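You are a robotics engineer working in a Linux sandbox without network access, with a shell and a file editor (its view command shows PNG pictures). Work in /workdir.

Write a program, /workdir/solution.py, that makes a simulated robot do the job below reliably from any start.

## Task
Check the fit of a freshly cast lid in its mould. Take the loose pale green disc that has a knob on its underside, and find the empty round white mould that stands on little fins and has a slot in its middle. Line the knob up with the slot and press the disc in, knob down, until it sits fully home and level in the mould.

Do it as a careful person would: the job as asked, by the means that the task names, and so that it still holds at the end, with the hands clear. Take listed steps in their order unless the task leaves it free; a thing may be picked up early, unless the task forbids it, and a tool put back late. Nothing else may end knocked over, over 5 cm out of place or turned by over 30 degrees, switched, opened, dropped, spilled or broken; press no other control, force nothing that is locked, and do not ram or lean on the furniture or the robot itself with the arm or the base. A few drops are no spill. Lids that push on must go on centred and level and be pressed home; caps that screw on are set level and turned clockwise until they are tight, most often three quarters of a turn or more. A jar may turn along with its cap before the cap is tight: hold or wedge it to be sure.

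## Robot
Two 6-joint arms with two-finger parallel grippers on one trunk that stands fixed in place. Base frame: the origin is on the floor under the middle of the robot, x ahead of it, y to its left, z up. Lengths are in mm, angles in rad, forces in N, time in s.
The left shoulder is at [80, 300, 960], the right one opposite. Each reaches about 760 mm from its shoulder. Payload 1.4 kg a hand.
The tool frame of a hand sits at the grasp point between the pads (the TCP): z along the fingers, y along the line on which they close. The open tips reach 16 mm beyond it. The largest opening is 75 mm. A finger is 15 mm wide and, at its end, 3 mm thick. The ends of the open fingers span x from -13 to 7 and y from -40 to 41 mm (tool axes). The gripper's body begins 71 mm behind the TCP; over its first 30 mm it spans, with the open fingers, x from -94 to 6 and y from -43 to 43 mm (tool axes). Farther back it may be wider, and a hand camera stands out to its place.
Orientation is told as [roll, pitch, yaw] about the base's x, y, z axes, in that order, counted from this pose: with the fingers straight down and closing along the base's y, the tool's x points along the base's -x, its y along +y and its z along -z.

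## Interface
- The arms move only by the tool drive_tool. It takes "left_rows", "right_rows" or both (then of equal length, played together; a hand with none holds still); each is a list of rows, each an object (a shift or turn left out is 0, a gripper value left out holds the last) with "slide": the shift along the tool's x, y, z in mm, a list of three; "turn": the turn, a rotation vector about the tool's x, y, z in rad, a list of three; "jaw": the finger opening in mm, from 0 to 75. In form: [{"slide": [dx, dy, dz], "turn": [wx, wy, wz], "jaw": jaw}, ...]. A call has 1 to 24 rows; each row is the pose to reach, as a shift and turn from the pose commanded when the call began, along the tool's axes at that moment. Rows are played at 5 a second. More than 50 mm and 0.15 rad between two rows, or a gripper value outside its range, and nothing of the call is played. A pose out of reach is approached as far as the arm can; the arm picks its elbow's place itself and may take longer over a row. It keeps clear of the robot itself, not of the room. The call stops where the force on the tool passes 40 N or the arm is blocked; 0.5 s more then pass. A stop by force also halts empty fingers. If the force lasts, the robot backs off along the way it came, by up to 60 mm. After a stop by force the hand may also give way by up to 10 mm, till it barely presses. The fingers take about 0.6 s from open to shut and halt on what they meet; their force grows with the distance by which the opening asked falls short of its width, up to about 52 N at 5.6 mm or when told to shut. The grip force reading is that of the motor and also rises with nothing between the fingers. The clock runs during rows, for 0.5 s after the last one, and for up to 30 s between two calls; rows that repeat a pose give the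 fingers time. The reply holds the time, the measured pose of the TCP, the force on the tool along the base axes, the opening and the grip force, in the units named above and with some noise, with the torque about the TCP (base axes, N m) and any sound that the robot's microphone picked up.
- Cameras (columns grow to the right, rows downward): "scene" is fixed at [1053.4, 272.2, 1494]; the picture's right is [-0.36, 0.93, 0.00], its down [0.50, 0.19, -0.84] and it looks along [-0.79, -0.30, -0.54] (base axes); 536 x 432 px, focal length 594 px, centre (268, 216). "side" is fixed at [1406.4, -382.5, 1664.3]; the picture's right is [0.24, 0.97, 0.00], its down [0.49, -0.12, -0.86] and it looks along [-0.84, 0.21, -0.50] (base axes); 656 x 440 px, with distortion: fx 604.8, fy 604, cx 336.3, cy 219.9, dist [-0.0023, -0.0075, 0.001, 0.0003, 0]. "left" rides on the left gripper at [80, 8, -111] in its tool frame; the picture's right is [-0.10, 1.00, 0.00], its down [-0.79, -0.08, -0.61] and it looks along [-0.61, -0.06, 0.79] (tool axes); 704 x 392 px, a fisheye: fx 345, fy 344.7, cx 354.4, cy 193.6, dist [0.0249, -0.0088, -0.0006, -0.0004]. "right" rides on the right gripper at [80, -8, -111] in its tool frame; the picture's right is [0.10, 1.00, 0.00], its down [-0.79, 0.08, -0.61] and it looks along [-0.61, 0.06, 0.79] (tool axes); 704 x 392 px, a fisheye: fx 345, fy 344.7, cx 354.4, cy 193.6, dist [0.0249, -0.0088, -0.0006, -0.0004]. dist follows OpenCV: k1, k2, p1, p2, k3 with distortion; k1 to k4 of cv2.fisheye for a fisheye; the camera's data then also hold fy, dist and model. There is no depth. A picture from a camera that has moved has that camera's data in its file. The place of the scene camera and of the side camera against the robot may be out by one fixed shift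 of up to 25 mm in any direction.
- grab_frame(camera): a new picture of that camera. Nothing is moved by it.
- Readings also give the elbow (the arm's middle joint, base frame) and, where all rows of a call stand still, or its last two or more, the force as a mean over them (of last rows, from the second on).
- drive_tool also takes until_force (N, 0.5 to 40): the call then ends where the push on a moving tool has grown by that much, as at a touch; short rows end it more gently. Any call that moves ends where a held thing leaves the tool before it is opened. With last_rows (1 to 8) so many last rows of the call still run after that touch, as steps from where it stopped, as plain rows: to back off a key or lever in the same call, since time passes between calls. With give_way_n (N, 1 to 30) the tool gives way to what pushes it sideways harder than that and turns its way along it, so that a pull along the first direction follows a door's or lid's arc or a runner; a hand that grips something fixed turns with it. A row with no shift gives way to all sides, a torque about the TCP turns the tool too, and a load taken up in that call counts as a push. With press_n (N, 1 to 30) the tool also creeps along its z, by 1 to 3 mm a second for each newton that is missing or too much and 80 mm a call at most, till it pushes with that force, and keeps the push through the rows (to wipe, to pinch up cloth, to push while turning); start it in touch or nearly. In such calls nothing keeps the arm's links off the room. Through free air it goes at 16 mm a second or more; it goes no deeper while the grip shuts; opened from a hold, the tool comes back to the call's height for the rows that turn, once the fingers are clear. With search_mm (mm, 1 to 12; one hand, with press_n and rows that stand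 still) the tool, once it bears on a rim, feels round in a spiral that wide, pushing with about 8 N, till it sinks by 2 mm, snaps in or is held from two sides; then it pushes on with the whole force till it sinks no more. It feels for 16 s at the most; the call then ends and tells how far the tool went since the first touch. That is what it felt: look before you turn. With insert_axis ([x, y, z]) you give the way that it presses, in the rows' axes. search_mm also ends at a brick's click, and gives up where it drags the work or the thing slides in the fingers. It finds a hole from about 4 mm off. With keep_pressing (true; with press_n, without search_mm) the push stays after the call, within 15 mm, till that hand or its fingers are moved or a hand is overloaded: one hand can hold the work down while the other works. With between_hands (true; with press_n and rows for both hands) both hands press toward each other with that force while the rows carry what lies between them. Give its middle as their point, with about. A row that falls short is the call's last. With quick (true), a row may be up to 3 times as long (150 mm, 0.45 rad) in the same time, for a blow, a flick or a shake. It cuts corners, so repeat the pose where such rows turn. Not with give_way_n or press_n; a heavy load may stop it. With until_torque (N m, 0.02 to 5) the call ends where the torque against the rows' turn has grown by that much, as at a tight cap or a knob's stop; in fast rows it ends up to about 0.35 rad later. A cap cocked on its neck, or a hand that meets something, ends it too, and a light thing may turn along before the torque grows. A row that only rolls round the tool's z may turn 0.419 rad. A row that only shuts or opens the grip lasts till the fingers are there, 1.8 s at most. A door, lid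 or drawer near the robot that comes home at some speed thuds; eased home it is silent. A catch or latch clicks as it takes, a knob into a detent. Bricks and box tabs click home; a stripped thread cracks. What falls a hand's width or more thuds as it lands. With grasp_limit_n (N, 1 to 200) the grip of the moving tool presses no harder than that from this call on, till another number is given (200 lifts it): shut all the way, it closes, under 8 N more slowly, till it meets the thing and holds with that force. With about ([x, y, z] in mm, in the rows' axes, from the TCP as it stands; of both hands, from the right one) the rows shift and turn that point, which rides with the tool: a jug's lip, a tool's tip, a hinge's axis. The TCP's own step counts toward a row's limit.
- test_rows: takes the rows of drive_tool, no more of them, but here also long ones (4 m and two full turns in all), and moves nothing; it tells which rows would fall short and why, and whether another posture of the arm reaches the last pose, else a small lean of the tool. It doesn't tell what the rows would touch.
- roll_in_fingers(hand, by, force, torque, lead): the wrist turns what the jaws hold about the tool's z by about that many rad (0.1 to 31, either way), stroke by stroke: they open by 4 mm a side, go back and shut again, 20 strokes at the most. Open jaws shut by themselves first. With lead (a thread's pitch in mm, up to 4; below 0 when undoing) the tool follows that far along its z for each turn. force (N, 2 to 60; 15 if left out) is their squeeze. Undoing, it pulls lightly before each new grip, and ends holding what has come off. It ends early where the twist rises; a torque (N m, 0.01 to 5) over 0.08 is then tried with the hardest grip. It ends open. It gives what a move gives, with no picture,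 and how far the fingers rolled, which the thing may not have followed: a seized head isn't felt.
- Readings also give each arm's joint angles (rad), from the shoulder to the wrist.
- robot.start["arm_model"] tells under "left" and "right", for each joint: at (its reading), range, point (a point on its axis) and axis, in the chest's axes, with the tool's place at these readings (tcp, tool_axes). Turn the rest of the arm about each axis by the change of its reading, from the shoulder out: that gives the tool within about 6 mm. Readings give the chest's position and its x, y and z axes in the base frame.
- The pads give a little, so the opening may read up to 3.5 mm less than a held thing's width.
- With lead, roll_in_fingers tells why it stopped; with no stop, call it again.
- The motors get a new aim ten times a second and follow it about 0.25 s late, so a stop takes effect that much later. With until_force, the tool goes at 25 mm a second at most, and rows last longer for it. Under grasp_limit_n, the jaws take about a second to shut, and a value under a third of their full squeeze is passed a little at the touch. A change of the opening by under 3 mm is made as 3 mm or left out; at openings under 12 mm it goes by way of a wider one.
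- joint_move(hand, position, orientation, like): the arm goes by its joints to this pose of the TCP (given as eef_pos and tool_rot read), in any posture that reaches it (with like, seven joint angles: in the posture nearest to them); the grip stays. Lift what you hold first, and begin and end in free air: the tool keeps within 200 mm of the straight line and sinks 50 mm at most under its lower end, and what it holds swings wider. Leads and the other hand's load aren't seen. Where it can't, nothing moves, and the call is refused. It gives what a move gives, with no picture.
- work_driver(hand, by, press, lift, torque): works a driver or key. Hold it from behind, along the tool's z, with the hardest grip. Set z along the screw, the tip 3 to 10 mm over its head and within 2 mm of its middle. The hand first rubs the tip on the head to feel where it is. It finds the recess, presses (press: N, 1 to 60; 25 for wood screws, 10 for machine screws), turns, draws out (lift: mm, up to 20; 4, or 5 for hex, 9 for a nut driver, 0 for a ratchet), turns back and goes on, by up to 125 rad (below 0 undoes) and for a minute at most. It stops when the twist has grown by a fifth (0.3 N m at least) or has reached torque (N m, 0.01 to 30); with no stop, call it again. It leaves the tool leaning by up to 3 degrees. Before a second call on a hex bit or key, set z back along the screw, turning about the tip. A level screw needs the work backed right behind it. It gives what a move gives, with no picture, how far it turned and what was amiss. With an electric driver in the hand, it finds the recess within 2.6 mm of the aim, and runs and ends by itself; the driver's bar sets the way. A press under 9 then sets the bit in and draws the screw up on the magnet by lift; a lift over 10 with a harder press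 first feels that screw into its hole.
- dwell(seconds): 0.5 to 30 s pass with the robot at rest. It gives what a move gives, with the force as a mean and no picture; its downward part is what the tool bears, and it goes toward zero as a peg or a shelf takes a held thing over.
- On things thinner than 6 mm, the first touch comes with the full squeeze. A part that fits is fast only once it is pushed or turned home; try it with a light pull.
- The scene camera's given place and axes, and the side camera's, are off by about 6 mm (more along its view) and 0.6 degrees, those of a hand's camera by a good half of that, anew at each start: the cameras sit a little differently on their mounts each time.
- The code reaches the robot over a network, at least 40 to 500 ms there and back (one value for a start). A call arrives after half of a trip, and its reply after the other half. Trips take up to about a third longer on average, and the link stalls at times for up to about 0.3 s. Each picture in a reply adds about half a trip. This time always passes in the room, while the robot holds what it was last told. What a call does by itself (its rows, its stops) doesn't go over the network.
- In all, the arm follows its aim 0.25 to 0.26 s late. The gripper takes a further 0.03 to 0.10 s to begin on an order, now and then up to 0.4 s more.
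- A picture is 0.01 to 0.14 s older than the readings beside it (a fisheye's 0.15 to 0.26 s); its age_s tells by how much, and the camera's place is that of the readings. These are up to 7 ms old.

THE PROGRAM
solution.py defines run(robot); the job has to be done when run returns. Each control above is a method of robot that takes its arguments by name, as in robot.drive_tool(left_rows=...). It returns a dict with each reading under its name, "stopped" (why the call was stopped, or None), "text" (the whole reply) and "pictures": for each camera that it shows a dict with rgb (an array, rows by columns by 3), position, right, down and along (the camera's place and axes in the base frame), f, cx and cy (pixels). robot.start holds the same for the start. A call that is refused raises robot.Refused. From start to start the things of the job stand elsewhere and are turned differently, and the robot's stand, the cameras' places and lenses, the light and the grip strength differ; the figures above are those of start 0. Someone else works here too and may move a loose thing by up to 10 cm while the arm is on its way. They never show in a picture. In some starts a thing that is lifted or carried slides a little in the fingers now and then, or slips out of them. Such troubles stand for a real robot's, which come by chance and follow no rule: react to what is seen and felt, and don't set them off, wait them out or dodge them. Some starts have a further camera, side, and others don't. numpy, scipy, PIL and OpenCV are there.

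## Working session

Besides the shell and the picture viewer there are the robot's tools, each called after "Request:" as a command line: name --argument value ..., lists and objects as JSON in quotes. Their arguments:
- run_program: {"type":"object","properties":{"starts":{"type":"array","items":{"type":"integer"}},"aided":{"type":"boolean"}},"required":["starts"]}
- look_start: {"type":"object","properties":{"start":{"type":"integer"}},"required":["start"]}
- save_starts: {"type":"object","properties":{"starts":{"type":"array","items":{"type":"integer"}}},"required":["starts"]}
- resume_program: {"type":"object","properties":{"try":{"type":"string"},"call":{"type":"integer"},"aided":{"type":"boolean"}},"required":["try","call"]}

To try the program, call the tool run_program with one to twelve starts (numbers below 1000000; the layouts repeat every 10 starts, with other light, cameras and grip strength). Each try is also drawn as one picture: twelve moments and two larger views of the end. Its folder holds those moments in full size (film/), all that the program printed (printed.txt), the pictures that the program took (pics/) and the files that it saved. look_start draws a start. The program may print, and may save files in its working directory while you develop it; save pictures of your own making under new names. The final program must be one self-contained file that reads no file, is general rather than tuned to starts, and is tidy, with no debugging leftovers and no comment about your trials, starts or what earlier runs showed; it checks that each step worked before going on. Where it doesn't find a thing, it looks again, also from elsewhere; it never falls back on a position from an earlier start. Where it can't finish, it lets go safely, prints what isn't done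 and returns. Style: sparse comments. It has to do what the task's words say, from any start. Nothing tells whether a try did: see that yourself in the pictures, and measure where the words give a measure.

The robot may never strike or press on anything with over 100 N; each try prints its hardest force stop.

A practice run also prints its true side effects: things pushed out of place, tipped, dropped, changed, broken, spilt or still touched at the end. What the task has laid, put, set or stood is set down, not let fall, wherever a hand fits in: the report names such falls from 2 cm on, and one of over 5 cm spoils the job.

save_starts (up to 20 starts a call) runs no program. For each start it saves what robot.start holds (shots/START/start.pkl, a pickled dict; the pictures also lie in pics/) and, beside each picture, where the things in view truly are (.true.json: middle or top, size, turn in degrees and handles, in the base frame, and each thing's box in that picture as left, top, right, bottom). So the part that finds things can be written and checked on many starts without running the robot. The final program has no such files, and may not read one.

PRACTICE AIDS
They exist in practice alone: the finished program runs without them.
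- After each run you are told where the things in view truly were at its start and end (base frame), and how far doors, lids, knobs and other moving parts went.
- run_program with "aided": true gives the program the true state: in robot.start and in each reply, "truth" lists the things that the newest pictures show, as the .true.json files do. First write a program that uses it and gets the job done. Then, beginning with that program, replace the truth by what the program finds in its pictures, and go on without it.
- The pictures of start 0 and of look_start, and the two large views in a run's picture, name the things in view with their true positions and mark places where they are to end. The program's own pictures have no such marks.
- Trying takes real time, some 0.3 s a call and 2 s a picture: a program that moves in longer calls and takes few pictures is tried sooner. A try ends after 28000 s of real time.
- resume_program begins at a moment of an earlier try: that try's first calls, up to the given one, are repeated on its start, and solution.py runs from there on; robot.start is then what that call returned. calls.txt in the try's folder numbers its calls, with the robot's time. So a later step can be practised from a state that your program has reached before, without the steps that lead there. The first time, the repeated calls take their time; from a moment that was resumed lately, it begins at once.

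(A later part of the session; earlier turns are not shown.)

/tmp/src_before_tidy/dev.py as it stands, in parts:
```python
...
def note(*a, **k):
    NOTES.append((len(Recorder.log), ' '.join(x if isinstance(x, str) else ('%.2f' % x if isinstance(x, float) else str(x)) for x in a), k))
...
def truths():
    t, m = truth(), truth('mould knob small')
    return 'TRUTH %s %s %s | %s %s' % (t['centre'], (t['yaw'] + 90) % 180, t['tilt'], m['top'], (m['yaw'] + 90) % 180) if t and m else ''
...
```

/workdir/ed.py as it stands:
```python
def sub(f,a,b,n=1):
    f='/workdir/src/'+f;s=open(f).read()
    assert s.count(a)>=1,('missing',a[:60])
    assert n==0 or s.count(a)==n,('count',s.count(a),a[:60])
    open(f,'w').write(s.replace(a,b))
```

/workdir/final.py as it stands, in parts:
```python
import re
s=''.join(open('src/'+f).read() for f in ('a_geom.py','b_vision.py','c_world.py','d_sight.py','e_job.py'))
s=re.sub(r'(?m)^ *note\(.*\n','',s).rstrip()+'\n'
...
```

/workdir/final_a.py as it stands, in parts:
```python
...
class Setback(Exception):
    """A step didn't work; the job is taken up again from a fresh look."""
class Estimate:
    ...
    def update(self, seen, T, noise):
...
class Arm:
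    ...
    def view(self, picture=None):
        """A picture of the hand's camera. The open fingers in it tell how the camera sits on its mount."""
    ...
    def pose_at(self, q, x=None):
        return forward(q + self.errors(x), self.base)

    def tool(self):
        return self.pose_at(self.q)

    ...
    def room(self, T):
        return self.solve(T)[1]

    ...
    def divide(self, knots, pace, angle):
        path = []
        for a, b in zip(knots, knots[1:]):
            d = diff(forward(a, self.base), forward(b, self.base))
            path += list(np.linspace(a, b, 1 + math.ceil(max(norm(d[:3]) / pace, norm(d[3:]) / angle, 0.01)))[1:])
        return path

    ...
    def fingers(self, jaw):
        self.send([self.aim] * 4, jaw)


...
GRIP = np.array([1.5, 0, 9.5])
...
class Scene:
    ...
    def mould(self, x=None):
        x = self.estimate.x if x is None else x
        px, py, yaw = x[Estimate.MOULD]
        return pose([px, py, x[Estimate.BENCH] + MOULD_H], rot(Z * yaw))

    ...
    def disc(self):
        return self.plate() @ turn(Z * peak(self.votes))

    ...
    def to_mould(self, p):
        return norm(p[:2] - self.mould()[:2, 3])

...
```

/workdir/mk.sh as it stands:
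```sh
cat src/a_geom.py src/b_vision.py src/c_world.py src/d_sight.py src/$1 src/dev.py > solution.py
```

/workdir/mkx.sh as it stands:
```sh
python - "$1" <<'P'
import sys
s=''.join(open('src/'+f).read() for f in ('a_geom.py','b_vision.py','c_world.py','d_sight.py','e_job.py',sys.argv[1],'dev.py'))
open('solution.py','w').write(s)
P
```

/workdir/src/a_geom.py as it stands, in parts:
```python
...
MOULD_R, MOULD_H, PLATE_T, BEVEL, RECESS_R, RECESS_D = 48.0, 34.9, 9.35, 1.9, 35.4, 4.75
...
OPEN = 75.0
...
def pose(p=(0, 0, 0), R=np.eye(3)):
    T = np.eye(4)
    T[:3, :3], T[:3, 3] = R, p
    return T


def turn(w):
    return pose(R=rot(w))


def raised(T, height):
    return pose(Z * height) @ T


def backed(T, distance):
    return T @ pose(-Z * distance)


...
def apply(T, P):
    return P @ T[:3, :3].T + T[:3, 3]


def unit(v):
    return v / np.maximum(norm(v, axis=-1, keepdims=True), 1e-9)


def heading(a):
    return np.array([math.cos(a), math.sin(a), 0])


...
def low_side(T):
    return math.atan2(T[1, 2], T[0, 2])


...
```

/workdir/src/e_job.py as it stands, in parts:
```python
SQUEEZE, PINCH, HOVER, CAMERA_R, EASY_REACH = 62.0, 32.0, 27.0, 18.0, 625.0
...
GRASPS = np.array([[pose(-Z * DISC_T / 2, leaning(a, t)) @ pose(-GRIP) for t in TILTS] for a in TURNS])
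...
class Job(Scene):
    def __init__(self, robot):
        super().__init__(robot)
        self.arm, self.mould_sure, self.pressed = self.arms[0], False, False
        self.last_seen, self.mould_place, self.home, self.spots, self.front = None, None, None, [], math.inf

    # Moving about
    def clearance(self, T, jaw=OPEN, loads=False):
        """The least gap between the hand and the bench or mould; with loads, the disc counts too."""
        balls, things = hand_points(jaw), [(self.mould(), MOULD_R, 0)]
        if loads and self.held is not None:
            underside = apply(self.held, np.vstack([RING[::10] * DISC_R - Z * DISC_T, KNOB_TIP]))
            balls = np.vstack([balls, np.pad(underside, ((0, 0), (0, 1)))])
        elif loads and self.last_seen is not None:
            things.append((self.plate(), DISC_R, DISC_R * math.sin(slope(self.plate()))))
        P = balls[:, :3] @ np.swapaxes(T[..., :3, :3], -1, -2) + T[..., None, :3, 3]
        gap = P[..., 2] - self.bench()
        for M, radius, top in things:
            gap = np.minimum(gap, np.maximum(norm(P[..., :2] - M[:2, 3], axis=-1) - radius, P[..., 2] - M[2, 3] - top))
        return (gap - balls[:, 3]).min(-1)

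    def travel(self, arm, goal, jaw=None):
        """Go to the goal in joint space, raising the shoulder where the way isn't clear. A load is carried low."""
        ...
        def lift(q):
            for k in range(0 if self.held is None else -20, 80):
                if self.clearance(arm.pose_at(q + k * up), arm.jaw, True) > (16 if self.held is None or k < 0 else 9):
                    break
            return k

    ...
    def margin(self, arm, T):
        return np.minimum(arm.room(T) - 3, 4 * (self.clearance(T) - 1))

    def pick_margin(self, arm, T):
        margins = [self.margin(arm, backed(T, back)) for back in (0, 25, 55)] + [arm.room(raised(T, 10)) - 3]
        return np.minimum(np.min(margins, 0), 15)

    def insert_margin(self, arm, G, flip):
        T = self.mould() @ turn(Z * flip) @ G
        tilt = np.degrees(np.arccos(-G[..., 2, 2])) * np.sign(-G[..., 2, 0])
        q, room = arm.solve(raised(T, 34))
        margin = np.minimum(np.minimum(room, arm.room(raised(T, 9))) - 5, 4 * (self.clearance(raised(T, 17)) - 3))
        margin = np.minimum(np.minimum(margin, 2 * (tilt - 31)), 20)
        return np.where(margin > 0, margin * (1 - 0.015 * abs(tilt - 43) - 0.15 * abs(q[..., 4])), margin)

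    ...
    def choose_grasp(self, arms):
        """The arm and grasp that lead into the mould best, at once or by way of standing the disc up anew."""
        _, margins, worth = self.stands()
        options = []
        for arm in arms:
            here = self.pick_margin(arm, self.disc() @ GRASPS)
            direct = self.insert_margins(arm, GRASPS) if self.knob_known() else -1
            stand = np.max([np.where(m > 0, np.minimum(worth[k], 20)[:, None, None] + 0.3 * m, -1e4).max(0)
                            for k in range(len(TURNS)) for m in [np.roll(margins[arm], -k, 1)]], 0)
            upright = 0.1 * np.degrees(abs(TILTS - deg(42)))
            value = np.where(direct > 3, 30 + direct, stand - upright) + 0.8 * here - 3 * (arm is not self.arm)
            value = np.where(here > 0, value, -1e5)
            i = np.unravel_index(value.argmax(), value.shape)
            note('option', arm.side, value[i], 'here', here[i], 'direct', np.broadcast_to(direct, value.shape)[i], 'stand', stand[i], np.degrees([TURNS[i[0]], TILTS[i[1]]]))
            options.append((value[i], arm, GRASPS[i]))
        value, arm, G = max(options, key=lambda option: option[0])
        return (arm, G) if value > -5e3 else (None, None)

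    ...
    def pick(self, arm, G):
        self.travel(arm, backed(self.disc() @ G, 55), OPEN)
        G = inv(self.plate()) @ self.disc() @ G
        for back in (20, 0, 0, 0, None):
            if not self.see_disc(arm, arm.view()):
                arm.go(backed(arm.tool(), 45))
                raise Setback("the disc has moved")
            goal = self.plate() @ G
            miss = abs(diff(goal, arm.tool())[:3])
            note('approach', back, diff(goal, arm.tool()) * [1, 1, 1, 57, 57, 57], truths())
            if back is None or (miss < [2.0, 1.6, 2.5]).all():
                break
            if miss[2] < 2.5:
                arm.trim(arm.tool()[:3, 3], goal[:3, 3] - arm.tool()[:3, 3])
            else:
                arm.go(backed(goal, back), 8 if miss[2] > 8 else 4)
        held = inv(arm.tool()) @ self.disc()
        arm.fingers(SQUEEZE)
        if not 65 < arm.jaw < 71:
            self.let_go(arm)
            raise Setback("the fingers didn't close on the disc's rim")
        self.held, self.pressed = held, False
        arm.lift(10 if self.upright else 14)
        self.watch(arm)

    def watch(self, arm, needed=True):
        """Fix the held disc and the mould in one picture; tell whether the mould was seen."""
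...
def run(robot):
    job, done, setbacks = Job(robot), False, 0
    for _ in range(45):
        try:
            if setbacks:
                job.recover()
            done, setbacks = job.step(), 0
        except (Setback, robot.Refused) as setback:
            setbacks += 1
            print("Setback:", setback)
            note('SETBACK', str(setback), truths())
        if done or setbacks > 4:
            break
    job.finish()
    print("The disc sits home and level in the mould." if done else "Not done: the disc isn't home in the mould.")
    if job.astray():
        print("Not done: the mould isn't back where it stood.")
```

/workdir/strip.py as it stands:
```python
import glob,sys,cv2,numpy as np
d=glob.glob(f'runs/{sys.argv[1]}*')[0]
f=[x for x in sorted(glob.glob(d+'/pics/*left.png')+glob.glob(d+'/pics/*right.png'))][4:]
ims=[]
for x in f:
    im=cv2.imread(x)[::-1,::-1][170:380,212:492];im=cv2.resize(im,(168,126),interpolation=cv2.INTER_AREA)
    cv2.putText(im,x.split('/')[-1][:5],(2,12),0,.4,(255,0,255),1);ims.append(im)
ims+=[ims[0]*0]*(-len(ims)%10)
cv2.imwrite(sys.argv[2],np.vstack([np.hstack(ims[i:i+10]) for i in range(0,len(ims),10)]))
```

View /workdir/v/a.png

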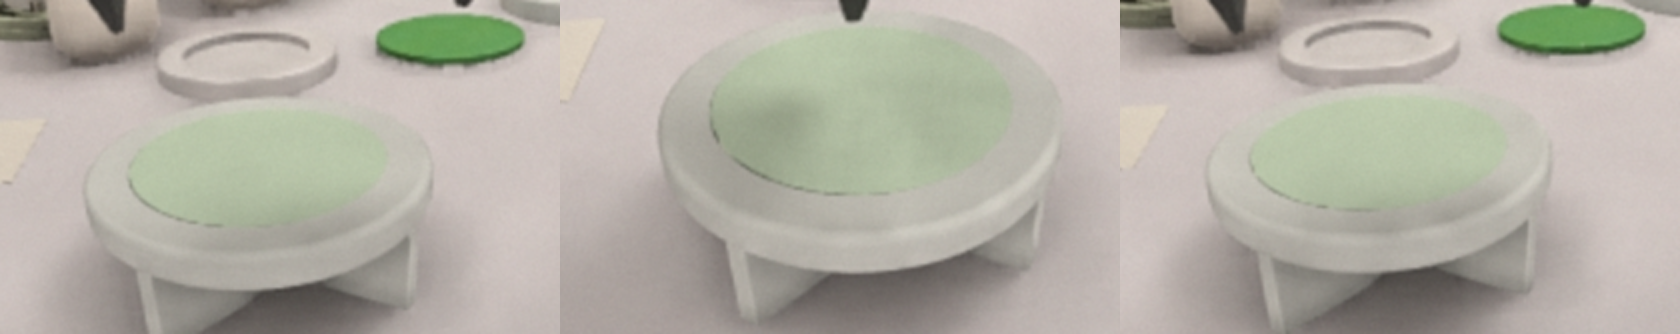

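View /workdir/v/b.png

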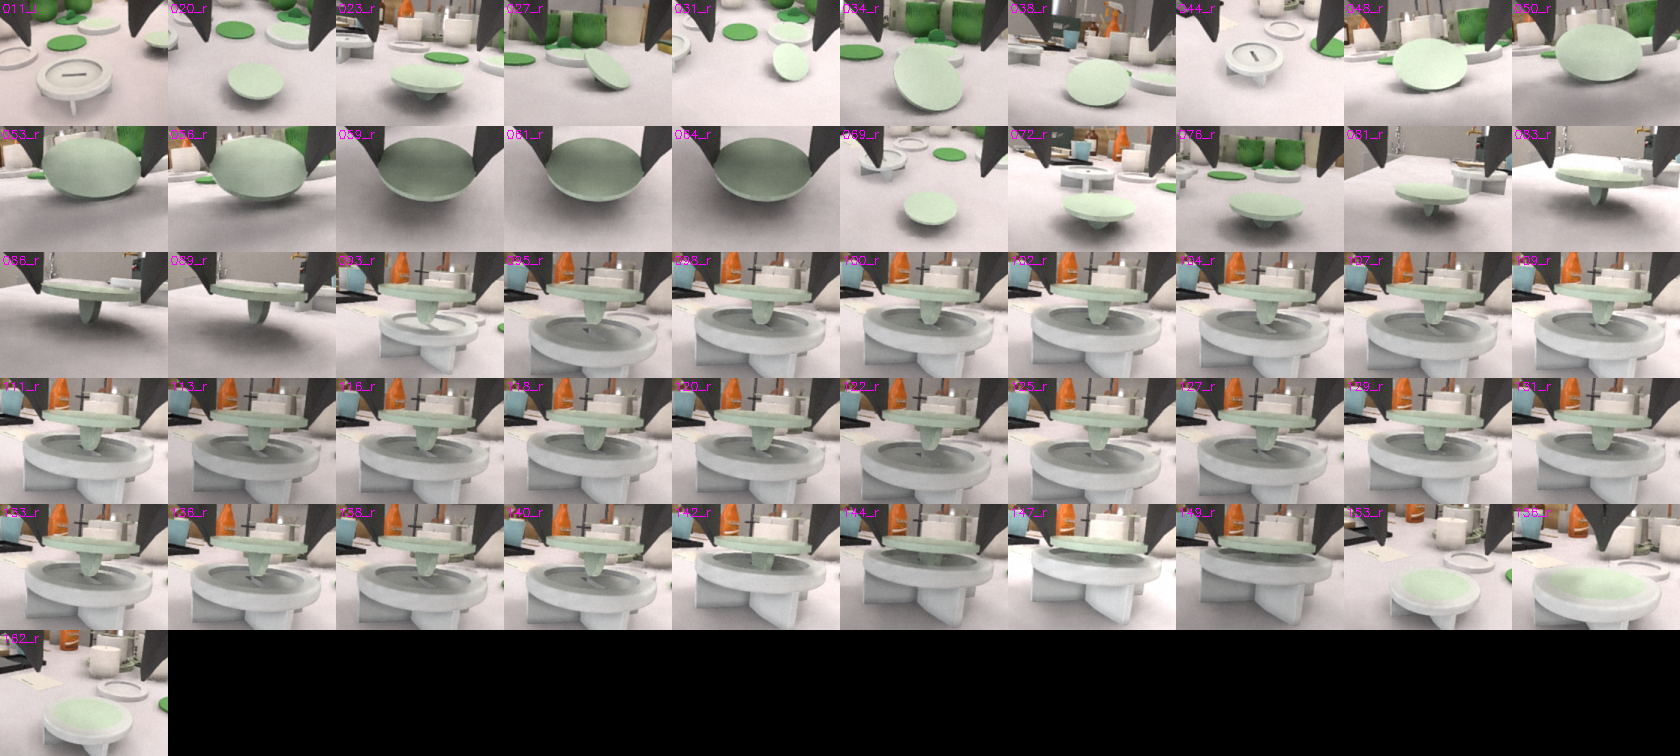

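View /workdir/v/c.png

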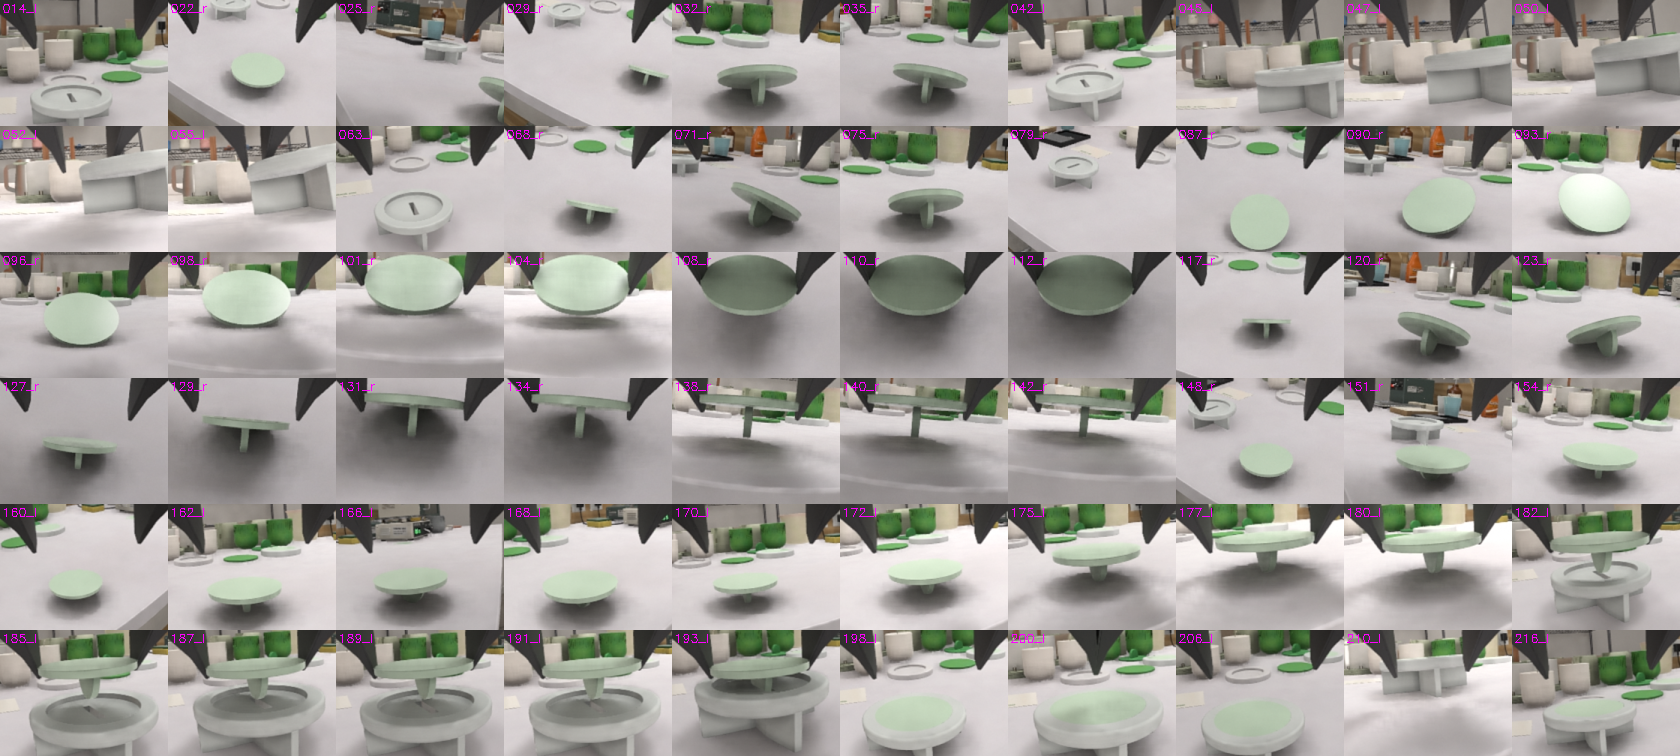

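Request:
run_program --starts '[3170,4281,5392,6403,7514,8625,9736,10847,11958,12069,13175,14289]'

```text
start 3170: the program ran to its end; ended at 215 s after 92 calls; force stops 0; side effects: none; picture: runs/024_start3170/film.png
truly, at the start (base frame, mm): knobbed disc casting middle [475.0, -160.0, 913.0], turned 179.0 degrees; mould knob small top [546.0, 5.0, 930.0], turned 124.0 degrees; ink pad middle [649.0, 305.0, 907.0], turned -90.0 degrees; mould drawer middle [553.0, 190.0, 775.0], slid to 0.0 (shut 0.0, open 360.0); thank-you card middle [655.0, 175.0, 900.0], turned -96.0 degrees; small finned lid mould middle [546.0, 5.0, 917.0], turned 124.0 degrees; gift box lid middle [675.0, 460.0, 910.0], turned -87.0 degrees; finishing drawer middle [553.0, -390.0, 775.0], slid to 0.0 (shut 0.0, open 360.0); ink pad lid middle [722.0, 305.0, 903.0], turned to 180.0 degrees (shut 0.0, open 180.0)
truly, at the end (base frame, mm): knobbed disc casting middle [545.0, 4.0, 922.0], turned 124.0 degrees; mould knob small top [546.0, 5.0, 930.0], turned 124.0 degrees; mould drawer middle [553.0, 190.0, 775.0], slid to 0.0 (shut 0.0, open 360.0); ink pad middle [649.0, 305.0, 907.0], turned -90.0 degrees; finishing drawer middle [553.0, -390.0, 775.0], slid to 0.0 (shut 0.0, open 360.0); small finned lid mould middle [546.0, 5.0, 917.0], turned 124.0 degrees; thank-you card middle [655.0, 175.0, 900.0], turned -96.0 degrees
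truly, parts that move: mould drawer slides from 0 (shut) to 360 (open) mm: 0 at the start, 0 to 0 on the way, 0 at the end; finishing drawer slides from 0 (shut) to 360 (open) mm: 0 at the start, 0 to 0 on the way, 0 at the end; ink pad lid turns from 0 (shut) to 180 (open) degrees: 180 at the start, 180 to 180 on the way, 180 at the end; vibrator switch turns from 0 (shut) to 50 (open) degrees: -0 at the start, -0 to -0 on the way, -0 at the end; small stand spiral plate turns from -25 (shut) to 40 (open) degrees: 0 at the start, 0 to 0 on the way, 0 at the end
The disc sits home and level in the mould.

start 4281: the program ran to its end; ended at 153 s after 74 calls; force stops 0; side effects: none; picture: runs/024_start4281/film.png
truly, at the start (base frame, mm): knobbed disc casting middle [636.0, -148.0, 913.0], turned -138.0 degrees; mould knob small top [552.0, 138.0, 930.0], turned 171.0 degrees; small finned lid mould middle [552.0, 138.0, 917.0], turned 171.0 degrees; mould drawer middle [553.0, 290.0, 775.0], slid to 0.0 (shut 0.0, open 360.0); thank-you card middle [655.0, 275.0, 900.0], turned -96.0 degrees; ink pad middle [649.0, 405.0, 907.0], turned -90.0 degrees; vibrator switch middle [625.0, -570.0, 929.0], turned to -0.0 degrees (shut 0.0, open 50.0); vibration dial middle [627.0, -622.0, 934.0], turned to 0.0 degrees (shut 0.0, open 120.0); finishing drawer middle [553.0, -290.0, 775.0], slid to 0.0 (shut 0.0, open 360.0); ink pad lid middle [722.0, 405.0, 903.0], turned to 180.0 degrees (shut 0.0, open 180.0)
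truly, at the end (base frame, mm): knobbed disc casting middle [552.0, 139.0, 922.0], turned 173.0 degrees; mould knob small top [552.0, 139.0, 930.0], turned 170.0 degrees; small finned lid mould middle [552.0, 139.0, 917.0], turned 170.0 degrees; mould drawer middle [553.0, 290.0, 775.0], slid to 0.0 (shut 0.0, open 360.0); finishing drawer middle [553.0, -290.0, 775.0], slid to 0.0 (shut 0.0, open 360.0); thank-you card middle [655.0, 275.0, 900.0], turned -96.0 degrees; ink pad middle [649.0, 405.0, 907.0], turned -90.0 degrees
truly, parts that move: mould drawer slides from 0 (shut) to 360 (open) mm: 0 at the start, 0 to 0 on the way, 0 at the end; vibrator switch turns from 0 (shut) to 50 (open) degrees: -0 at the start, -0 to -0 on the way, -0 at the end; vibration dial turns from 0 (shut) to 120 (open) degrees: 0 at the start, 0 to 0 on the way, 0 at the end; finishing drawer slides from 0 (shut) to 360 (open) mm: 0 at the start, 0 to 0 on the way, 0 at the end; ink pad lid turns from 0 (shut) to 180 (open) degrees: 180 at the start, 180 to 180 on the way, 180 at the end; vibrating plate slides from -2 (shut) to 5 (open) mm: 0 at the start, 0 to 0 on the way, 0 at the end; small candle wick turns from -85 (shut) to 68 (open) degrees: 0 at the start, 0 to 0 on the way, 0 at the end
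The disc sits home and level in the mould.

start 5392: the program ran to its end; ended at 149 s after 74 calls; force stops 0; side effects: none; picture: runs/024_start5392/film.png
truly, at the start (base frame, mm): knobbed disc casting middle [587.0, -129.0, 913.0], turned -143.0 degrees; mould knob small top [583.0, 43.0, 930.0], turned -64.0 degrees; vibrator switch middle [625.0, -570.0, 929.0], turned to -0.0 degrees (shut 0.0, open 50.0); ink pad middle [649.0, 405.0, 907.0], turned -90.0 degrees; mould drawer middle [553.0, 290.0, 775.0], slid to 0.0 (shut 0.0, open 360.0)
truly, at the end (base frame, mm): knobbed disc casting middle [583.0, 43.0, 922.0], turned -64.0 degrees; mould knob small top [583.0, 43.0, 930.0], turned -64.0 degrees; mould drawer middle [553.0, 290.0, 775.0], slid to 0.0 (shut 0.0, open 360.0); finishing drawer middle [553.0, -290.0, 775.0], slid to 0.0 (shut 0.0, open 360.0); thank-you card middle [655.0, 275.0, 900.0], turned -96.0 degrees; ink pad middle [649.0, 405.0, 907.0], turned -90.0 degrees; small finned lid mould middle [583.0, 43.0, 917.0], turned -64.0 degrees
truly, parts that move: vibrator switch turns from 0 (shut) to 50 (open) degrees: -0 at the start, -0 to -0 on the way, -0 at the end; mould drawer slides from 0 (shut) to 360 (open) mm: 0 at the start, 0 to 0 on the way, 0 at the end; finishing drawer slides from 0 (shut) to 360 (open) mm: 0 at the start, 0 to 0 on the way, 0 at the end; ink pad lid turns from 0 (shut) to 180 (open) degrees: 180 at the start, 180 to 180 on the way, 180 at the end; large candle wick turns from -85 (shut) to 68 (open) degrees: 0 at the start, 0 to 0 on the way, 0 at the end
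The disc sits home and level in the mould.

start 6403: the program ran to its end; ended at 299 s after 141 calls; force stops 0; side effects: none; picture: runs/024_start6403/film.png
truly, at the start (base frame, mm): knobbed disc casting middle [561.0, -104.0, 913.0], turned -34.0 degrees; mould knob small top [677.0, 41.0, 930.0], turned -175.0 degrees; finishing drawer middle [703.0, -390.0, 775.0], slid to 0.0 (shut 0.0, open 360.0); mould drawer middle [703.0, 190.0, 775.0], slid to 0.0 (shut 0.0, open 360.0); small finned lid mould middle [677.0, 41.0, 917.0], turned -175.0 degrees; ink pad middle [799.0, 305.0, 907.0], turned -90.0 degrees; thank-you card middle [805.0, 175.0, 900.0], turned -96.0 degrees
truly, at the end (base frame, mm): knobbed disc casting middle [670.0, 43.0, 922.0], turned 1.0 degrees; mould knob small top [670.0, 43.0, 930.0], turned -177.0 degrees
truly, parts that move: finishing drawer slides from 0 (shut) to 360 (open) mm: 0 at the start, 0 to 0 on the way, 0 at the end; mould drawer slides from 0 (shut) to 360 (open) mm: 0 at the start, 0 to 0 on the way, 0 at the end; ink pad lid turns from 0 (shut) to 180 (open) degrees: 180 at the start, 180 to 180 on the way, 180 at the end; fourth pin of the small stand slides from -10 (shut) to 15 (open) mm: 0 at the start, 0 to 0 on the way, 0 at the end; first pin of the small stand slides from -10 (shut) to 15 (open) mm: 0 at the start, 0 to 0 on the way, 0 at the end; small candle wick turns from -85 (shut) to 68 (open) degrees: 0 at the start, 0 to 0 on the way, 0 at the end; large candle wick turns from -85 (shut) to 68 (open) degrees: 0 at the start, 0 to 0 on the way, 0 at the end
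The disc sits home and level in the mould.

start 7514: the program ran to its end; ended at 320 s after 117 calls; force stops 0; side effects: none; picture: runs/024_start7514/film.png
truly, at the start (base frame, mm): knobbed disc casting middle [544.0, -61.0, 913.0], turned -62.0 degrees; mould knob small top [593.0, 141.0, 930.0], turned -90.0 degrees; small finned lid mould middle [593.0, 141.0, 917.0], turned -90.0 degrees; mould drawer middle [553.0, 290.0, 775.0], slid to 0.0 (shut 0.0, open 360.0); thank-you card middle [655.0, 275.0, 900.0], turned -96.0 degrees; ink pad middle [649.0, 405.0, 907.0], turned -90.0 degrees; vibrator switch middle [625.0, -570.0, 929.0], turned to -0.0 degrees (shut 0.0, open 50.0); vibration dial middle [627.0, -622.0, 934.0], turned to 0.0 degrees (shut 0.0, open 120.0); finishing drawer middle [553.0, -290.0, 775.0], slid to 0.0 (shut 0.0, open 360.0); ink pad lid middle [722.0, 405.0, 903.0], turned to 180.0 degrees (shut 0.0, open 180.0)
truly, at the end (base frame, mm): knobbed disc casting middle [566.0, 55.0, 912.0], turned -82.0 degrees; mould knob small top [593.0, 141.0, 930.0], turned -90.0 degrees; small finned lid mould middle [593.0, 141.0, 917.0], turned -90.0 degrees; finishing drawer middle [553.0, -290.0, 775.0], slid to 0.0 (shut 0.0, open 360.0); mould drawer middle [553.0, 290.0, 775.0], slid to 0.0 (shut 0.0, open 360.0); thank-you card middle [655.0, 275.0, 900.0], turned -96.0 degrees; ink pad middle [649.0, 405.0, 907.0], turned -90.0 degrees
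truly, parts that move: mould drawer slides from 0 (shut) to 360 (open) mm: 0 at the start, 0 to 0 on the way, 0 at the end; vibrator switch turns from 0 (shut) to 50 (open) degrees: -0 at the start, -0 to -0 on the way, -0 at the end; vibration dial turns from 0 (shut) to 120 (open) degrees: 0 at the start, 0 to 0 on the way, 0 at the end; finishing drawer slides from 0 (shut) to 360 (open) mm: 0 at the start, 0 to 0 on the way, 0 at the end; ink pad lid turns from 0 (shut) to 180 (open) degrees: 180 at the start, 180 to 180 on the way, 180 at the end; kitchen scale tare button slides from 0 (shut) to 2 (open) mm: -0 at the start, -0 to -0 on the way, -0 at the end; vibrating plate slides from -2 (shut) to 5 (open) mm: 0 at the start, 0 to 0 on the way, 0 at the end; small candle wick turns from -85 (shut) to 68 (open) degrees: 0 at the start, 0 to 0 on the way, 0 at the end
Setback: the left arm was stopped: stopped in row 12 (left hand): the held thing left the tool; the commanded pose is now the measured one
Setback: the disc has moved
Setback: the disc has moved
Setback: the disc has moved
Setback: the disc has moved
Not done: the disc isn't home in the mould.

start 8625: the program ran to its end; ended at 386 s after 158 calls; force stops 0; side effects: none; picture: runs/024_start8625/film.png
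truly, at the start (base frame, mm): knobbed disc casting middle [559.0, -280.0, 913.0], turned 172.0 degrees; mould knob small top [582.0, 148.0, 930.0], turned -22.0 degrees; finishing drawer middle [603.0, -340.0, 775.0], slid to 0.0 (shut 0.0, open 360.0); small finned lid mould middle [582.0, 148.0, 917.0], turned -22.0 degrees; mould drawer middle [603.0, 240.0, 775.0], slid to 0.0 (shut 0.0, open 360.0); ink pad middle [699.0, 355.0, 907.0], turned -90.0 degrees; thank-you card middle [705.0, 225.0, 900.0], turned -96.0 degrees
truly, at the end (base frame, mm): knobbed disc casting middle [582.0, 148.0, 922.0], turned -21.0 degrees; mould knob small top [582.0, 148.0, 930.0], turned -22.0 degrees; small finned lid mould middle [582.0, 148.0, 917.0], turned -22.0 degrees; finishing drawer middle [603.0, -340.0, 775.0], slid to 0.0 (shut 0.0, open 360.0); mould drawer middle [603.0, 240.0, 775.0], slid to 0.0 (shut 0.0, open 360.0)
truly, parts that move: finishing drawer slides from 0 (shut) to 360 (open) mm: 0 at the start, 0 to 0 on the way, 0 at the end; mould drawer slides from 0 (shut) to 360 (open) mm: 0 at the start, 0 to 0 on the way, 0 at the end; ink pad lid turns from 0 (shut) to 180 (open) degrees: 180 at the start, 180 to 180 on the way, 180 at the end; vibrator switch turns from 0 (shut) to 50 (open) degrees: -0 at the start, -0 to -0 on the way, -0 at the end; vibrating plate slides from -2 (shut) to 5 (open) mm: 0 at the start, 0 to 0 on the way, 0 at the end; vibration dial turns from 0 (shut) to 120 (open) degrees: 0 at the start, 0 to 0 on the way, 0 at the end; small candle wick turns from -85 (shut) to 68 (open) degrees: 0 at the start, 0 to 0 on the way, 0 at the end; large candle wick turns from -85 (shut) to 68 (open) degrees: 0 at the start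, 0 to 0 on the way, 0 at the end
Setback: the left arm was stopped: stopped in row 6 (left hand): the held thing left the tool; the commanded pose is now the measured one
The disc sits home and level in the mould.

start 9736: the program ran to its end; ended at 272 s after 116 calls; force stops 0; side effects: none; picture: runs/024_start9736/film.png
truly, at the start (base frame, mm): knobbed disc casting middle [498.0, -103.0, 913.0], turned -79.0 degrees; mould knob small top [598.0, 243.0, 930.0], turned -132.0 degrees; small finned lid mould middle [598.0, 243.0, 917.0], turned -132.0 degrees; mould drawer middle [603.0, 390.0, 775.0], slid to 0.0 (shut 0.0, open 360.0); finishing drawer middle [603.0, -190.0, 775.0], slid to 0.0 (shut 0.0, open 360.0); vibrator switch middle [675.0, -470.0, 929.0], turned to -0.0 degrees (shut 0.0, open 50.0); thank-you card middle [705.0, 375.0, 900.0], turned -96.0 degrees; vibration dial middle [677.0, -522.0, 934.0], turned to 0.0 degrees (shut 0.0, open 120.0); ink pad middle [699.0, 505.0, 907.0], turned -90.0 degrees
truly, at the end (base frame, mm): knobbed disc casting middle [599.0, 243.0, 922.0], turned -132.0 degrees; mould knob small top [598.0, 243.0, 930.0], turned -132.0 degrees; small finned lid mould middle [598.0, 243.0, 917.0], turned -132.0 degrees; finishing drawer middle [603.0, -190.0, 775.0], slid to 0.0 (shut 0.0, open 360.0); mould drawer middle [603.0, 390.0, 775.0], slid to 0.0 (shut 0.0, open 360.0); vibrator switch middle [675.0, -470.0, 929.0], turned to -0.0 degrees (shut 0.0, open 50.0)
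truly, parts that move: mould drawer slides from 0 (shut) to 360 (open) mm: 0 at the start, 0 to 0 on the way, 0 at the end; finishing drawer slides from 0 (shut) to 360 (open) mm: 0 at the start, 0 to 0 on the way, 0 at the end; vibrator switch turns from 0 (shut) to 50 (open) degrees: -0 at the start, -0 to -0 on the way, -0 at the end; vibration dial turns from 0 (shut) to 120 (open) degrees: 0 at the start, 0 to 0 on the way, 0 at the end; ink pad lid turns from 0 (shut) to 180 (open) degrees: 180 at the start, 180 to 180 on the way, 180 at the end; vibrating plate slides from -2 (shut) to 5 (open) mm: 0 at the start, 0 to 0 on the way, 0 at the end
The disc sits home and level in the mould.

start 10847: the program ran to its end; ended at 164 s after 72 calls; force stops 0; side effects: none; picture: runs/024_start10847/film.png
truly, at the start (base frame, mm): knobbed disc casting middle [604.0, -153.0, 913.0], turned -155.0 degrees; mould knob small top [604.0, 35.0, 930.0], turned 145.0 degrees; finishing drawer middle [603.0, -340.0, 775.0], slid to 0.0 (shut 0.0, open 360.0); mould drawer middle [603.0, 240.0, 775.0], slid to 0.0 (shut 0.0, open 360.0); ink pad middle [699.0, 355.0, 907.0], turned -90.0 degrees; small finned lid mould middle [604.0, 35.0, 917.0], turned 145.0 degrees; thank-you card middle [705.0, 225.0, 900.0], turned -96.0 degrees
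truly, at the end (base frame, mm): knobbed disc casting middle [603.0, 35.0, 922.0], turned 147.0 degrees; mould knob small top [603.0, 35.0, 930.0], turned 146.0 degrees; finishing drawer middle [603.0, -340.0, 775.0], slid to 0.0 (shut 0.0, open 360.0); mould drawer middle [603.0, 240.0, 775.0], slid to 0.0 (shut 0.0, open 360.0); small finned lid mould middle [603.0, 35.0, 917.0], turned 146.0 degrees
truly, parts that move: finishing drawer slides from 0 (shut) to 360 (open) mm: 0 at the start, 0 to 0 on the way, 0 at the end; mould drawer slides from 0 (shut) to 360 (open) mm: 0 at the start, 0 to 0 on the way, 0 at the end; small candle wick turns from -85 (shut) to 68 (open) degrees: 0 at the start, 0 to 0 on the way, 0 at the end; ink pad lid turns from 0 (shut) to 180 (open) degrees: 180 at the start, 180 to 180 on the way, 180 at the end; large candle wick turns from -85 (shut) to 68 (open) degrees: 0 at the start, 0 to 0 on the way, 0 at the end; fourth pin of the small stand slides from -10 (shut) to 15 (open) mm: 0 at the start, 0 to 0 on the way, 0 at the end; vibrator switch turns from 0 (shut) to 50 (open) degrees: -0 at the start, -0 to -0 on the way, -0 at the end
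The disc sits home and level in the mould.

start 11958: the program ran to its end; ended at 125 s after 58 calls; force stops 0; side effects: none; picture: runs/024_start11958/film.png
truly, at the start (base frame, mm): knobbed disc casting middle [481.0, -140.0, 913.0], turned 106.0 degrees; mould knob small top [444.0, 51.0, 930.0], turned 73.0 degrees; small finned lid mould middle [444.0, 51.0, 917.0], turned 73.0 degrees; mould drawer middle [553.0, 240.0, 775.0], slid to 0.0 (shut 0.0, open 360.0); ink pad middle [649.0, 355.0, 907.0], turned -90.0 degrees; thank-you card middle [655.0, 225.0, 900.0], turned -96.0 degrees; ink pad lid middle [722.0, 355.0, 903.0], turned to 180.0 degrees (shut 0.0, open 180.0); finishing drawer middle [553.0, -340.0, 775.0], slid to 0.0 (shut 0.0, open 360.0); gift box lid middle [675.0, 510.0, 910.0], turned -87.0 degrees; vibrator switch middle [625.0, -620.0, 929.0], turned to -0.0 degrees (shut 0.0, open 50.0)
truly, at the end (base frame, mm): knobbed disc casting middle [444.0, 51.0, 922.0], turned 72.0 degrees; mould knob small top [444.0, 51.0, 930.0], turned 73.0 degrees; small finned lid mould middle [444.0, 51.0, 917.0], turned 73.0 degrees; mould drawer middle [553.0, 240.0, 775.0], slid to 0.0 (shut 0.0, open 360.0); finishing drawer middle [553.0, -340.0, 775.0], slid to 0.0 (shut 0.0, open 360.0); ink pad middle [649.0, 355.0, 907.0], turned -90.0 degrees; thank-you card middle [655.0, 225.0, 900.0], turned -96.0 degrees
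truly, parts that move: mould drawer slides from 0 (shut) to 360 (open) mm: 0 at the start, 0 to 0 on the way, 0 at the end; ink pad lid turns from 0 (shut) to 180 (open) degrees: 180 at the start, 180 to 180 on the way, 180 at the end; finishing drawer slides from 0 (shut) to 360 (open) mm: 0 at the start, 0 to 0 on the way, 0 at the end; vibrator switch turns from 0 (shut) to 50 (open) degrees: -0 at the start, -0 to -0 on the way, -0 at the end
The disc sits home and level in the mould.

start 12069: the program ran to its end; ended at 537 s after 226 calls; force stops 0; side effects: none; picture: runs/024_start12069/film.png
truly, at the start (base frame, mm): knobbed disc casting middle [553.0, -107.0, 913.0], turned 77.0 degrees; mould knob small top [728.0, 65.0, 930.0], turned 82.0 degrees; finishing drawer middle [703.0, -390.0, 775.0], slid to 0.0 (shut 0.0, open 360.0); mould drawer middle [703.0, 190.0, 775.0], slid to 0.0 (shut 0.0, open 360.0); ink pad middle [799.0, 305.0, 907.0], turned -90.0 degrees; small finned lid mould middle [728.0, 65.0, 917.0], turned 82.0 degrees; thank-you card middle [805.0, 175.0, 900.0], turned -96.0 degrees
truly, at the end (base frame, mm): knobbed disc casting middle [726.0, 68.0, 922.0], turned 83.0 degrees; mould knob small top [727.0, 68.0, 930.0], turned 83.0 degrees
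truly, parts that move: finishing drawer slides from 0 (shut) to 360 (open) mm: 0 at the start, 0 to 0 on the way, 0 at the end; mould drawer slides from 0 (shut) to 360 (open) mm: 0 at the start, 0 to 0 on the way, 0 at the end; ink pad lid turns from 0 (shut) to 180 (open) degrees: 180 at the start, 180 to 180 on the way, 180 at the end; small stand spiral plate turns from -25 (shut) to 40 (open) degrees: 0 at the start, 0 to 0 on the way, 0 at the end; small candle wick turns from -85 (shut) to 68 (open) degrees: 0 at the start, 0 to 0 on the way, 0 at the end
Setback: the left arm was stopped: stopped in row 14 (left hand): the held thing left the tool; the commanded pose is now the measured one
The disc sits home and level in the mould.

start 13175: the program ran to its end; ended at 298 s after 118 calls; force stops 0; side effects: none; picture: runs/024_start13175/film.png
truly, at the start (base frame, mm): knobbed disc casting middle [559.0, -280.0, 913.0], turned 172.0 degrees; mould knob small top [582.0, 148.0, 930.0], turned -22.0 degrees; small finned lid mould middle [582.0, 148.0, 917.0], turned -22.0 degrees; finishing drawer middle [603.0, -340.0, 775.0], slid to 0.0 (shut 0.0, open 360.0); mould drawer middle [603.0, 240.0, 775.0], slid to 0.0 (shut 0.0, open 360.0); ink pad middle [699.0, 355.0, 907.0], turned -90.0 degrees; thank-you card middle [705.0, 225.0, 900.0], turned -96.0 degrees
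truly, at the end (base frame, mm): knobbed disc casting middle [582.0, 148.0, 922.0], turned 156.0 degrees; mould knob small top [582.0, 148.0, 930.0], turned -23.0 degrees; small finned lid mould middle [582.0, 148.0, 917.0], turned -23.0 degrees; finishing drawer middle [603.0, -340.0, 775.0], slid to 0.0 (shut 0.0, open 360.0); mould drawer middle [603.0, 240.0, 775.0], slid to 0.0 (shut 0.0, open 360.0)
truly, parts that move: finishing drawer slides from 0 (shut) to 360 (open) mm: 0 at the start, 0 to 0 on the way, 0 at the end; mould drawer slides from 0 (shut) to 360 (open) mm: 0 at the start, 0 to 0 on the way, 0 at the end; ink pad lid turns from 0 (shut) to 180 (open) degrees: 180 at the start, 180 to 180 on the way, 180 at the end; first pin of the small stand slides from -10 (shut) to 15 (open) mm: 0 at the start, 0 to 0 on the way, 0 at the end; vibrator switch turns from 0 (shut) to 50 (open) degrees: -0 at the start, -0 to -0 on the way, -0 at the end; vibrating plate slides from -2 (shut) to 5 (open) mm: 0 at the start, 0 to 0 on the way, 0 at the end; vibration dial turns from 0 (shut) to 120 (open) degrees: 0 at the start, 0 to 0 on the way, 0 at the end; small candle wick turns from -85 (shut) to 68 (open) degrees: 0 at the start, 0 to 0 on the way, 0 at the end
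The disc sits home and level in the mould.

start 14289: the program ran to its end; ended at 318 s after 127 calls; force stops 0; side effects: none; picture: runs/024_start14289/film.png
truly, at the start (base frame, mm): knobbed disc casting middle [553.0, -107.0, 913.0], turned 77.0 degrees; mould knob small top [728.0, 65.0, 930.0], turned 82.0 degrees; finishing drawer middle [703.0, -390.0, 775.0], slid to 0.0 (shut 0.0, open 360.0); mould drawer middle [703.0, 190.0, 775.0], slid to 0.0 (shut 0.0, open 360.0); ink pad middle [799.0, 305.0, 907.0], turned -90.0 degrees; small finned lid mould middle [728.0, 65.0, 917.0], turned 82.0 degrees; thank-you card middle [805.0, 175.0, 900.0], turned -96.0 degrees
truly, at the end (base frame, mm): knobbed disc casting middle [722.0, 66.0, 922.0], turned 73.0 degrees; mould knob small top [723.0, 65.0, 930.0], turned 73.0 degrees
truly, parts that move: finishing drawer slides from 0 (shut) to 360 (open) mm: 0 at the start, 0 to 0 on the way, 0 at the end; mould drawer slides from 0 (shut) to 360 (open) mm: 0 at the start, 0 to 0 on the way, 0 at the end; ink pad lid turns from 0 (shut) to 180 (open) degrees: 180 at the start, 180 to 180 on the way, 180 at the end; small stand spiral plate turns from -25 (shut) to 40 (open) degrees: 0 at the start, 0 to 0 on the way, 0 at the end; fourth pin of the small stand slides from -10 (shut) to 15 (open) mm: 0 at the start, 0 to 0 on the way, 0 at the end
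The disc sits home and level in the mould.
```

```bash
cd /workdir; python3 strip.py 024_start7514 v/b.png
```

```text
(no output)
```

View /workdir/v/b.png

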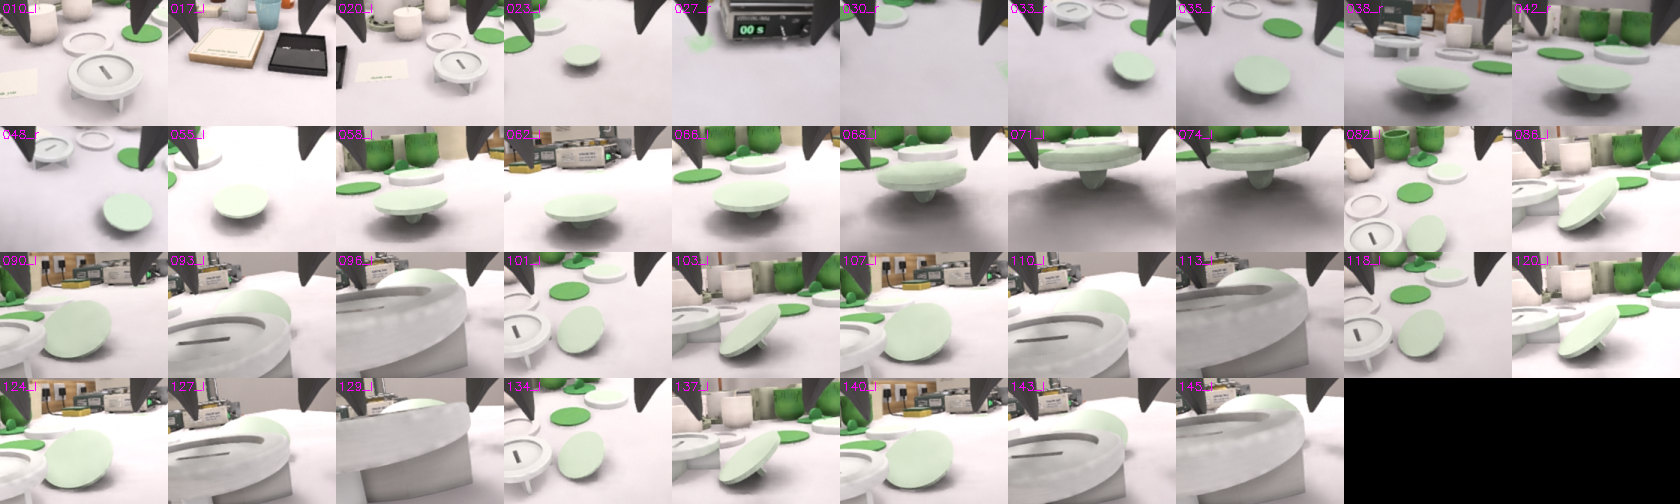

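```bash
cd /workdir; python3 - <<'E'
from ed import sub
sub('e_job.py','''        self.last_seen, self.mould_place, self.home, self.spots, self.front = None, None, None, [], math.inf
''','''        self.last_seen, self.mould_place, self.home = None, None, None
        self.spots, self.front, self.failed_grasps = [], math.inf, []
''')
sub('e_job.py','''    def pick_margin(self, arm, T):
        margins = [self.margin(arm, backed(T, back)) for back in (0, 25, 55)] + [arm.room(raised(T, 10)) - 3]
        return np.minimum(np.min(margins, 0), 15)
''','''    def sight(self, arm, T):
        """By how much the line from the hand's camera to its grip passes the mould."""
        P, M = apply(T, np.linspace(arm.mount[:3, 3], GRIP, 10)), self.mould()
        return np.maximum(norm(P[..., :2] - M[:2, 3], axis=-1) - MOULD_R, P[..., 2] - M[2, 3]).min(-1)

    def pick_margin(self, arm, T):
        margins = [self.margin(arm, backed(T, back)) for back in (0, 25, 55)]
        return np.minimum(np.min(margins + [arm.room(raised(T, 10)) - 3, 2 * self.sight(arm, T)], 0), 15)

    def failures(self, T):
        """How often a grasp much like T has failed."""
        return sum((norm((T - F)[..., :3, 3], axis=-1) < 15) & (norm((T - F)[..., :3, :3], axis=(-2, -1)) < 0.5)
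                   for F in self.failed_grasps)
''')
sub('a_geom.py','''    return P @ T[:3, :3].T + T[:3, 3]
''','''    return P @ T[:3, :3].T + T[:3, 3]


def apply_all(T, P):
    return P @ np.swapaxes(T[..., :3, :3], -1, -2) + T[..., None, :3, 3]
''')
sub('e_job.py','P, M = apply(T, np.linspace(arm.mount','P, M = apply_all(T, np.linspace(arm.mount')
sub('e_job.py','''P = balls[:, :3] @ np.swapaxes(T[..., :3, :3], -1, -2) + T[..., None, :3, 3]''','''P = apply_all(T, balls[:, :3])''')
sub('e_job.py','''            value = np.where(here > 0, value, -1e5)''','''            value = np.where((here > 0) & (self.failures(self.disc() @ GRASPS) < 2), value, -1e5)''')
sub('e_job.py','''        self.travel(arm, backed(self.disc() @ G, 55), OPEN)
''','''        self.failed_grasps.append(self.disc() @ G)
        self.travel(arm, backed(self.disc() @ G, 55), OPEN)
''')
sub('e_job.py','''        arm.lift(10 if self.upright else 14)
        self.watch(arm)
''','''        arm.lift(10 if self.upright else 14)
        self.watch(arm)
        self.failed_grasps.pop()
''')
sub('e_job.py','setbacks > 4','setbacks > 7')
E
cat > src/x7.py <<'E'
_insert = Job.insert
def insert(self, arm):
    if getattr(self, 'dropped', False): return _insert(self, arm)
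    self.dropped = True
    rng = np.random.default_rng(int(np.asarray(self.robot.start['pictures']['scene']['rgb']).sum()))
    flip = max((0, math.pi), key=lambda a: self.insert_margin(arm, inv(self.held), a))
    def over(h): return raised(self.mould() @ turn(Z * flip), h) @ inv(self.held)
    r = rng.uniform(47, 100)
    follow = arm.follow
    def cut(knots, *a, **k):
        path = arm.divide([arm.q] + list(knots), 4, 0.02)
        n = next((i for i, q in enumerate(path) if self.to_mould((arm.pose_at(q) @ self.held)[:3, 3]) < r), len(path) - 1)
        follow(path[3:n:4] + [path[n]], *a, **k)
    arm.follow = cut
    try: self.travel(arm, pose(-heading(low_side(over(0))) * 45) @ over(36))
    finally: del arm.follow
    self.last_seen = (arm.tool() @ self.held)[:3, 3]
    arm.fingers(OPEN); arm.fingers(OPEN); arm.fingers(SQUEEZE); arm.view()
    note('X dropped', r, truths())
    raise Setback('staged drop')
Job.insert = insert
E
sh mk.sh e_job.py; echo ok
```

```text
ok
```

Request:
run_program --starts '[7514]' --aided true

```text
start 7514: the program ran to its end; ended at 202 s after 81 calls; force stops 0; side effects: none; picture: runs/025_start7514/film.png
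truly, at the start (base frame, mm): knobbed disc casting middle [544.0, -61.0, 913.0], turned -62.0 degrees; mould knob small top [593.0, 141.0, 930.0], turned -90.0 degrees; small finned lid mould middle [593.0, 141.0, 917.0], turned -90.0 degrees; mould drawer middle [553.0, 290.0, 775.0], slid to 0.0 (shut 0.0, open 360.0); thank-you card middle [655.0, 275.0, 900.0], turned -96.0 degrees; ink pad middle [649.0, 405.0, 907.0], turned -90.0 degrees; vibrator switch middle [625.0, -570.0, 929.0], turned to -0.0 degrees (shut 0.0, open 50.0); vibration dial middle [627.0, -622.0, 934.0], turned to 0.0 degrees (shut 0.0, open 120.0); finishing drawer middle [553.0, -290.0, 775.0], slid to 0.0 (shut 0.0, open 360.0); ink pad lid middle [722.0, 405.0, 903.0], turned to 180.0 degrees (shut 0.0, open 180.0)
truly, at the end (base frame, mm): knobbed disc casting middle [592.0, 141.0, 922.0], turned -90.0 degrees; mould knob small top [593.0, 141.0, 930.0], turned -90.0 degrees; small finned lid mould middle [593.0, 141.0, 917.0], turned -90.0 degrees; finishing drawer middle [553.0, -290.0, 775.0], slid to 0.0 (shut 0.0, open 360.0); mould drawer middle [553.0, 290.0, 775.0], slid to 0.0 (shut 0.0, open 360.0); thank-you card middle [655.0, 275.0, 900.0], turned -96.0 degrees; ink pad middle [649.0, 405.0, 907.0], turned -90.0 degrees
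truly, parts that move: mould drawer slides from 0 (shut) to 360 (open) mm: 0 at the start, 0 to 0 on the way, 0 at the end; vibrator switch turns from 0 (shut) to 50 (open) degrees: -0 at the start, -0 to -0 on the way, -0 at the end; vibration dial turns from 0 (shut) to 120 (open) degrees: 0 at the start, 0 to 0 on the way, 0 at the end; finishing drawer slides from 0 (shut) to 360 (open) mm: 0 at the start, 0 to 0 on the way, 0 at the end; ink pad lid turns from 0 (shut) to 180 (open) degrees: 180 at the start, 180 to 180 on the way, 180 at the end; kitchen scale tare button slides from 0 (shut) to 2 (open) mm: -0 at the start, -0 to -0 on the way, -0 at the end; vibrating plate slides from -2 (shut) to 5 (open) mm: 0 at the start, 0 to 0 on the way, 0 at the end; small candle wick turns from -85 (shut) to 68 (open) degrees: 0 at the start, 0 to 0 on the way, 0 at the end
The disc sits home and level in the mould.
```

```bash
cd /workdir; cat > src/x8.py <<'E'
_run2 = run
def run(robot):
    robot.start.setdefault('pictures', {}).update(scene=None, side=None)
    _run2(robot)
E
sh mkx.sh x8.py; tail -2 runs/024_start7514/calls.txt
```

```text
116 316.5 s drive_tool
117 319.6 s drive_tool
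```

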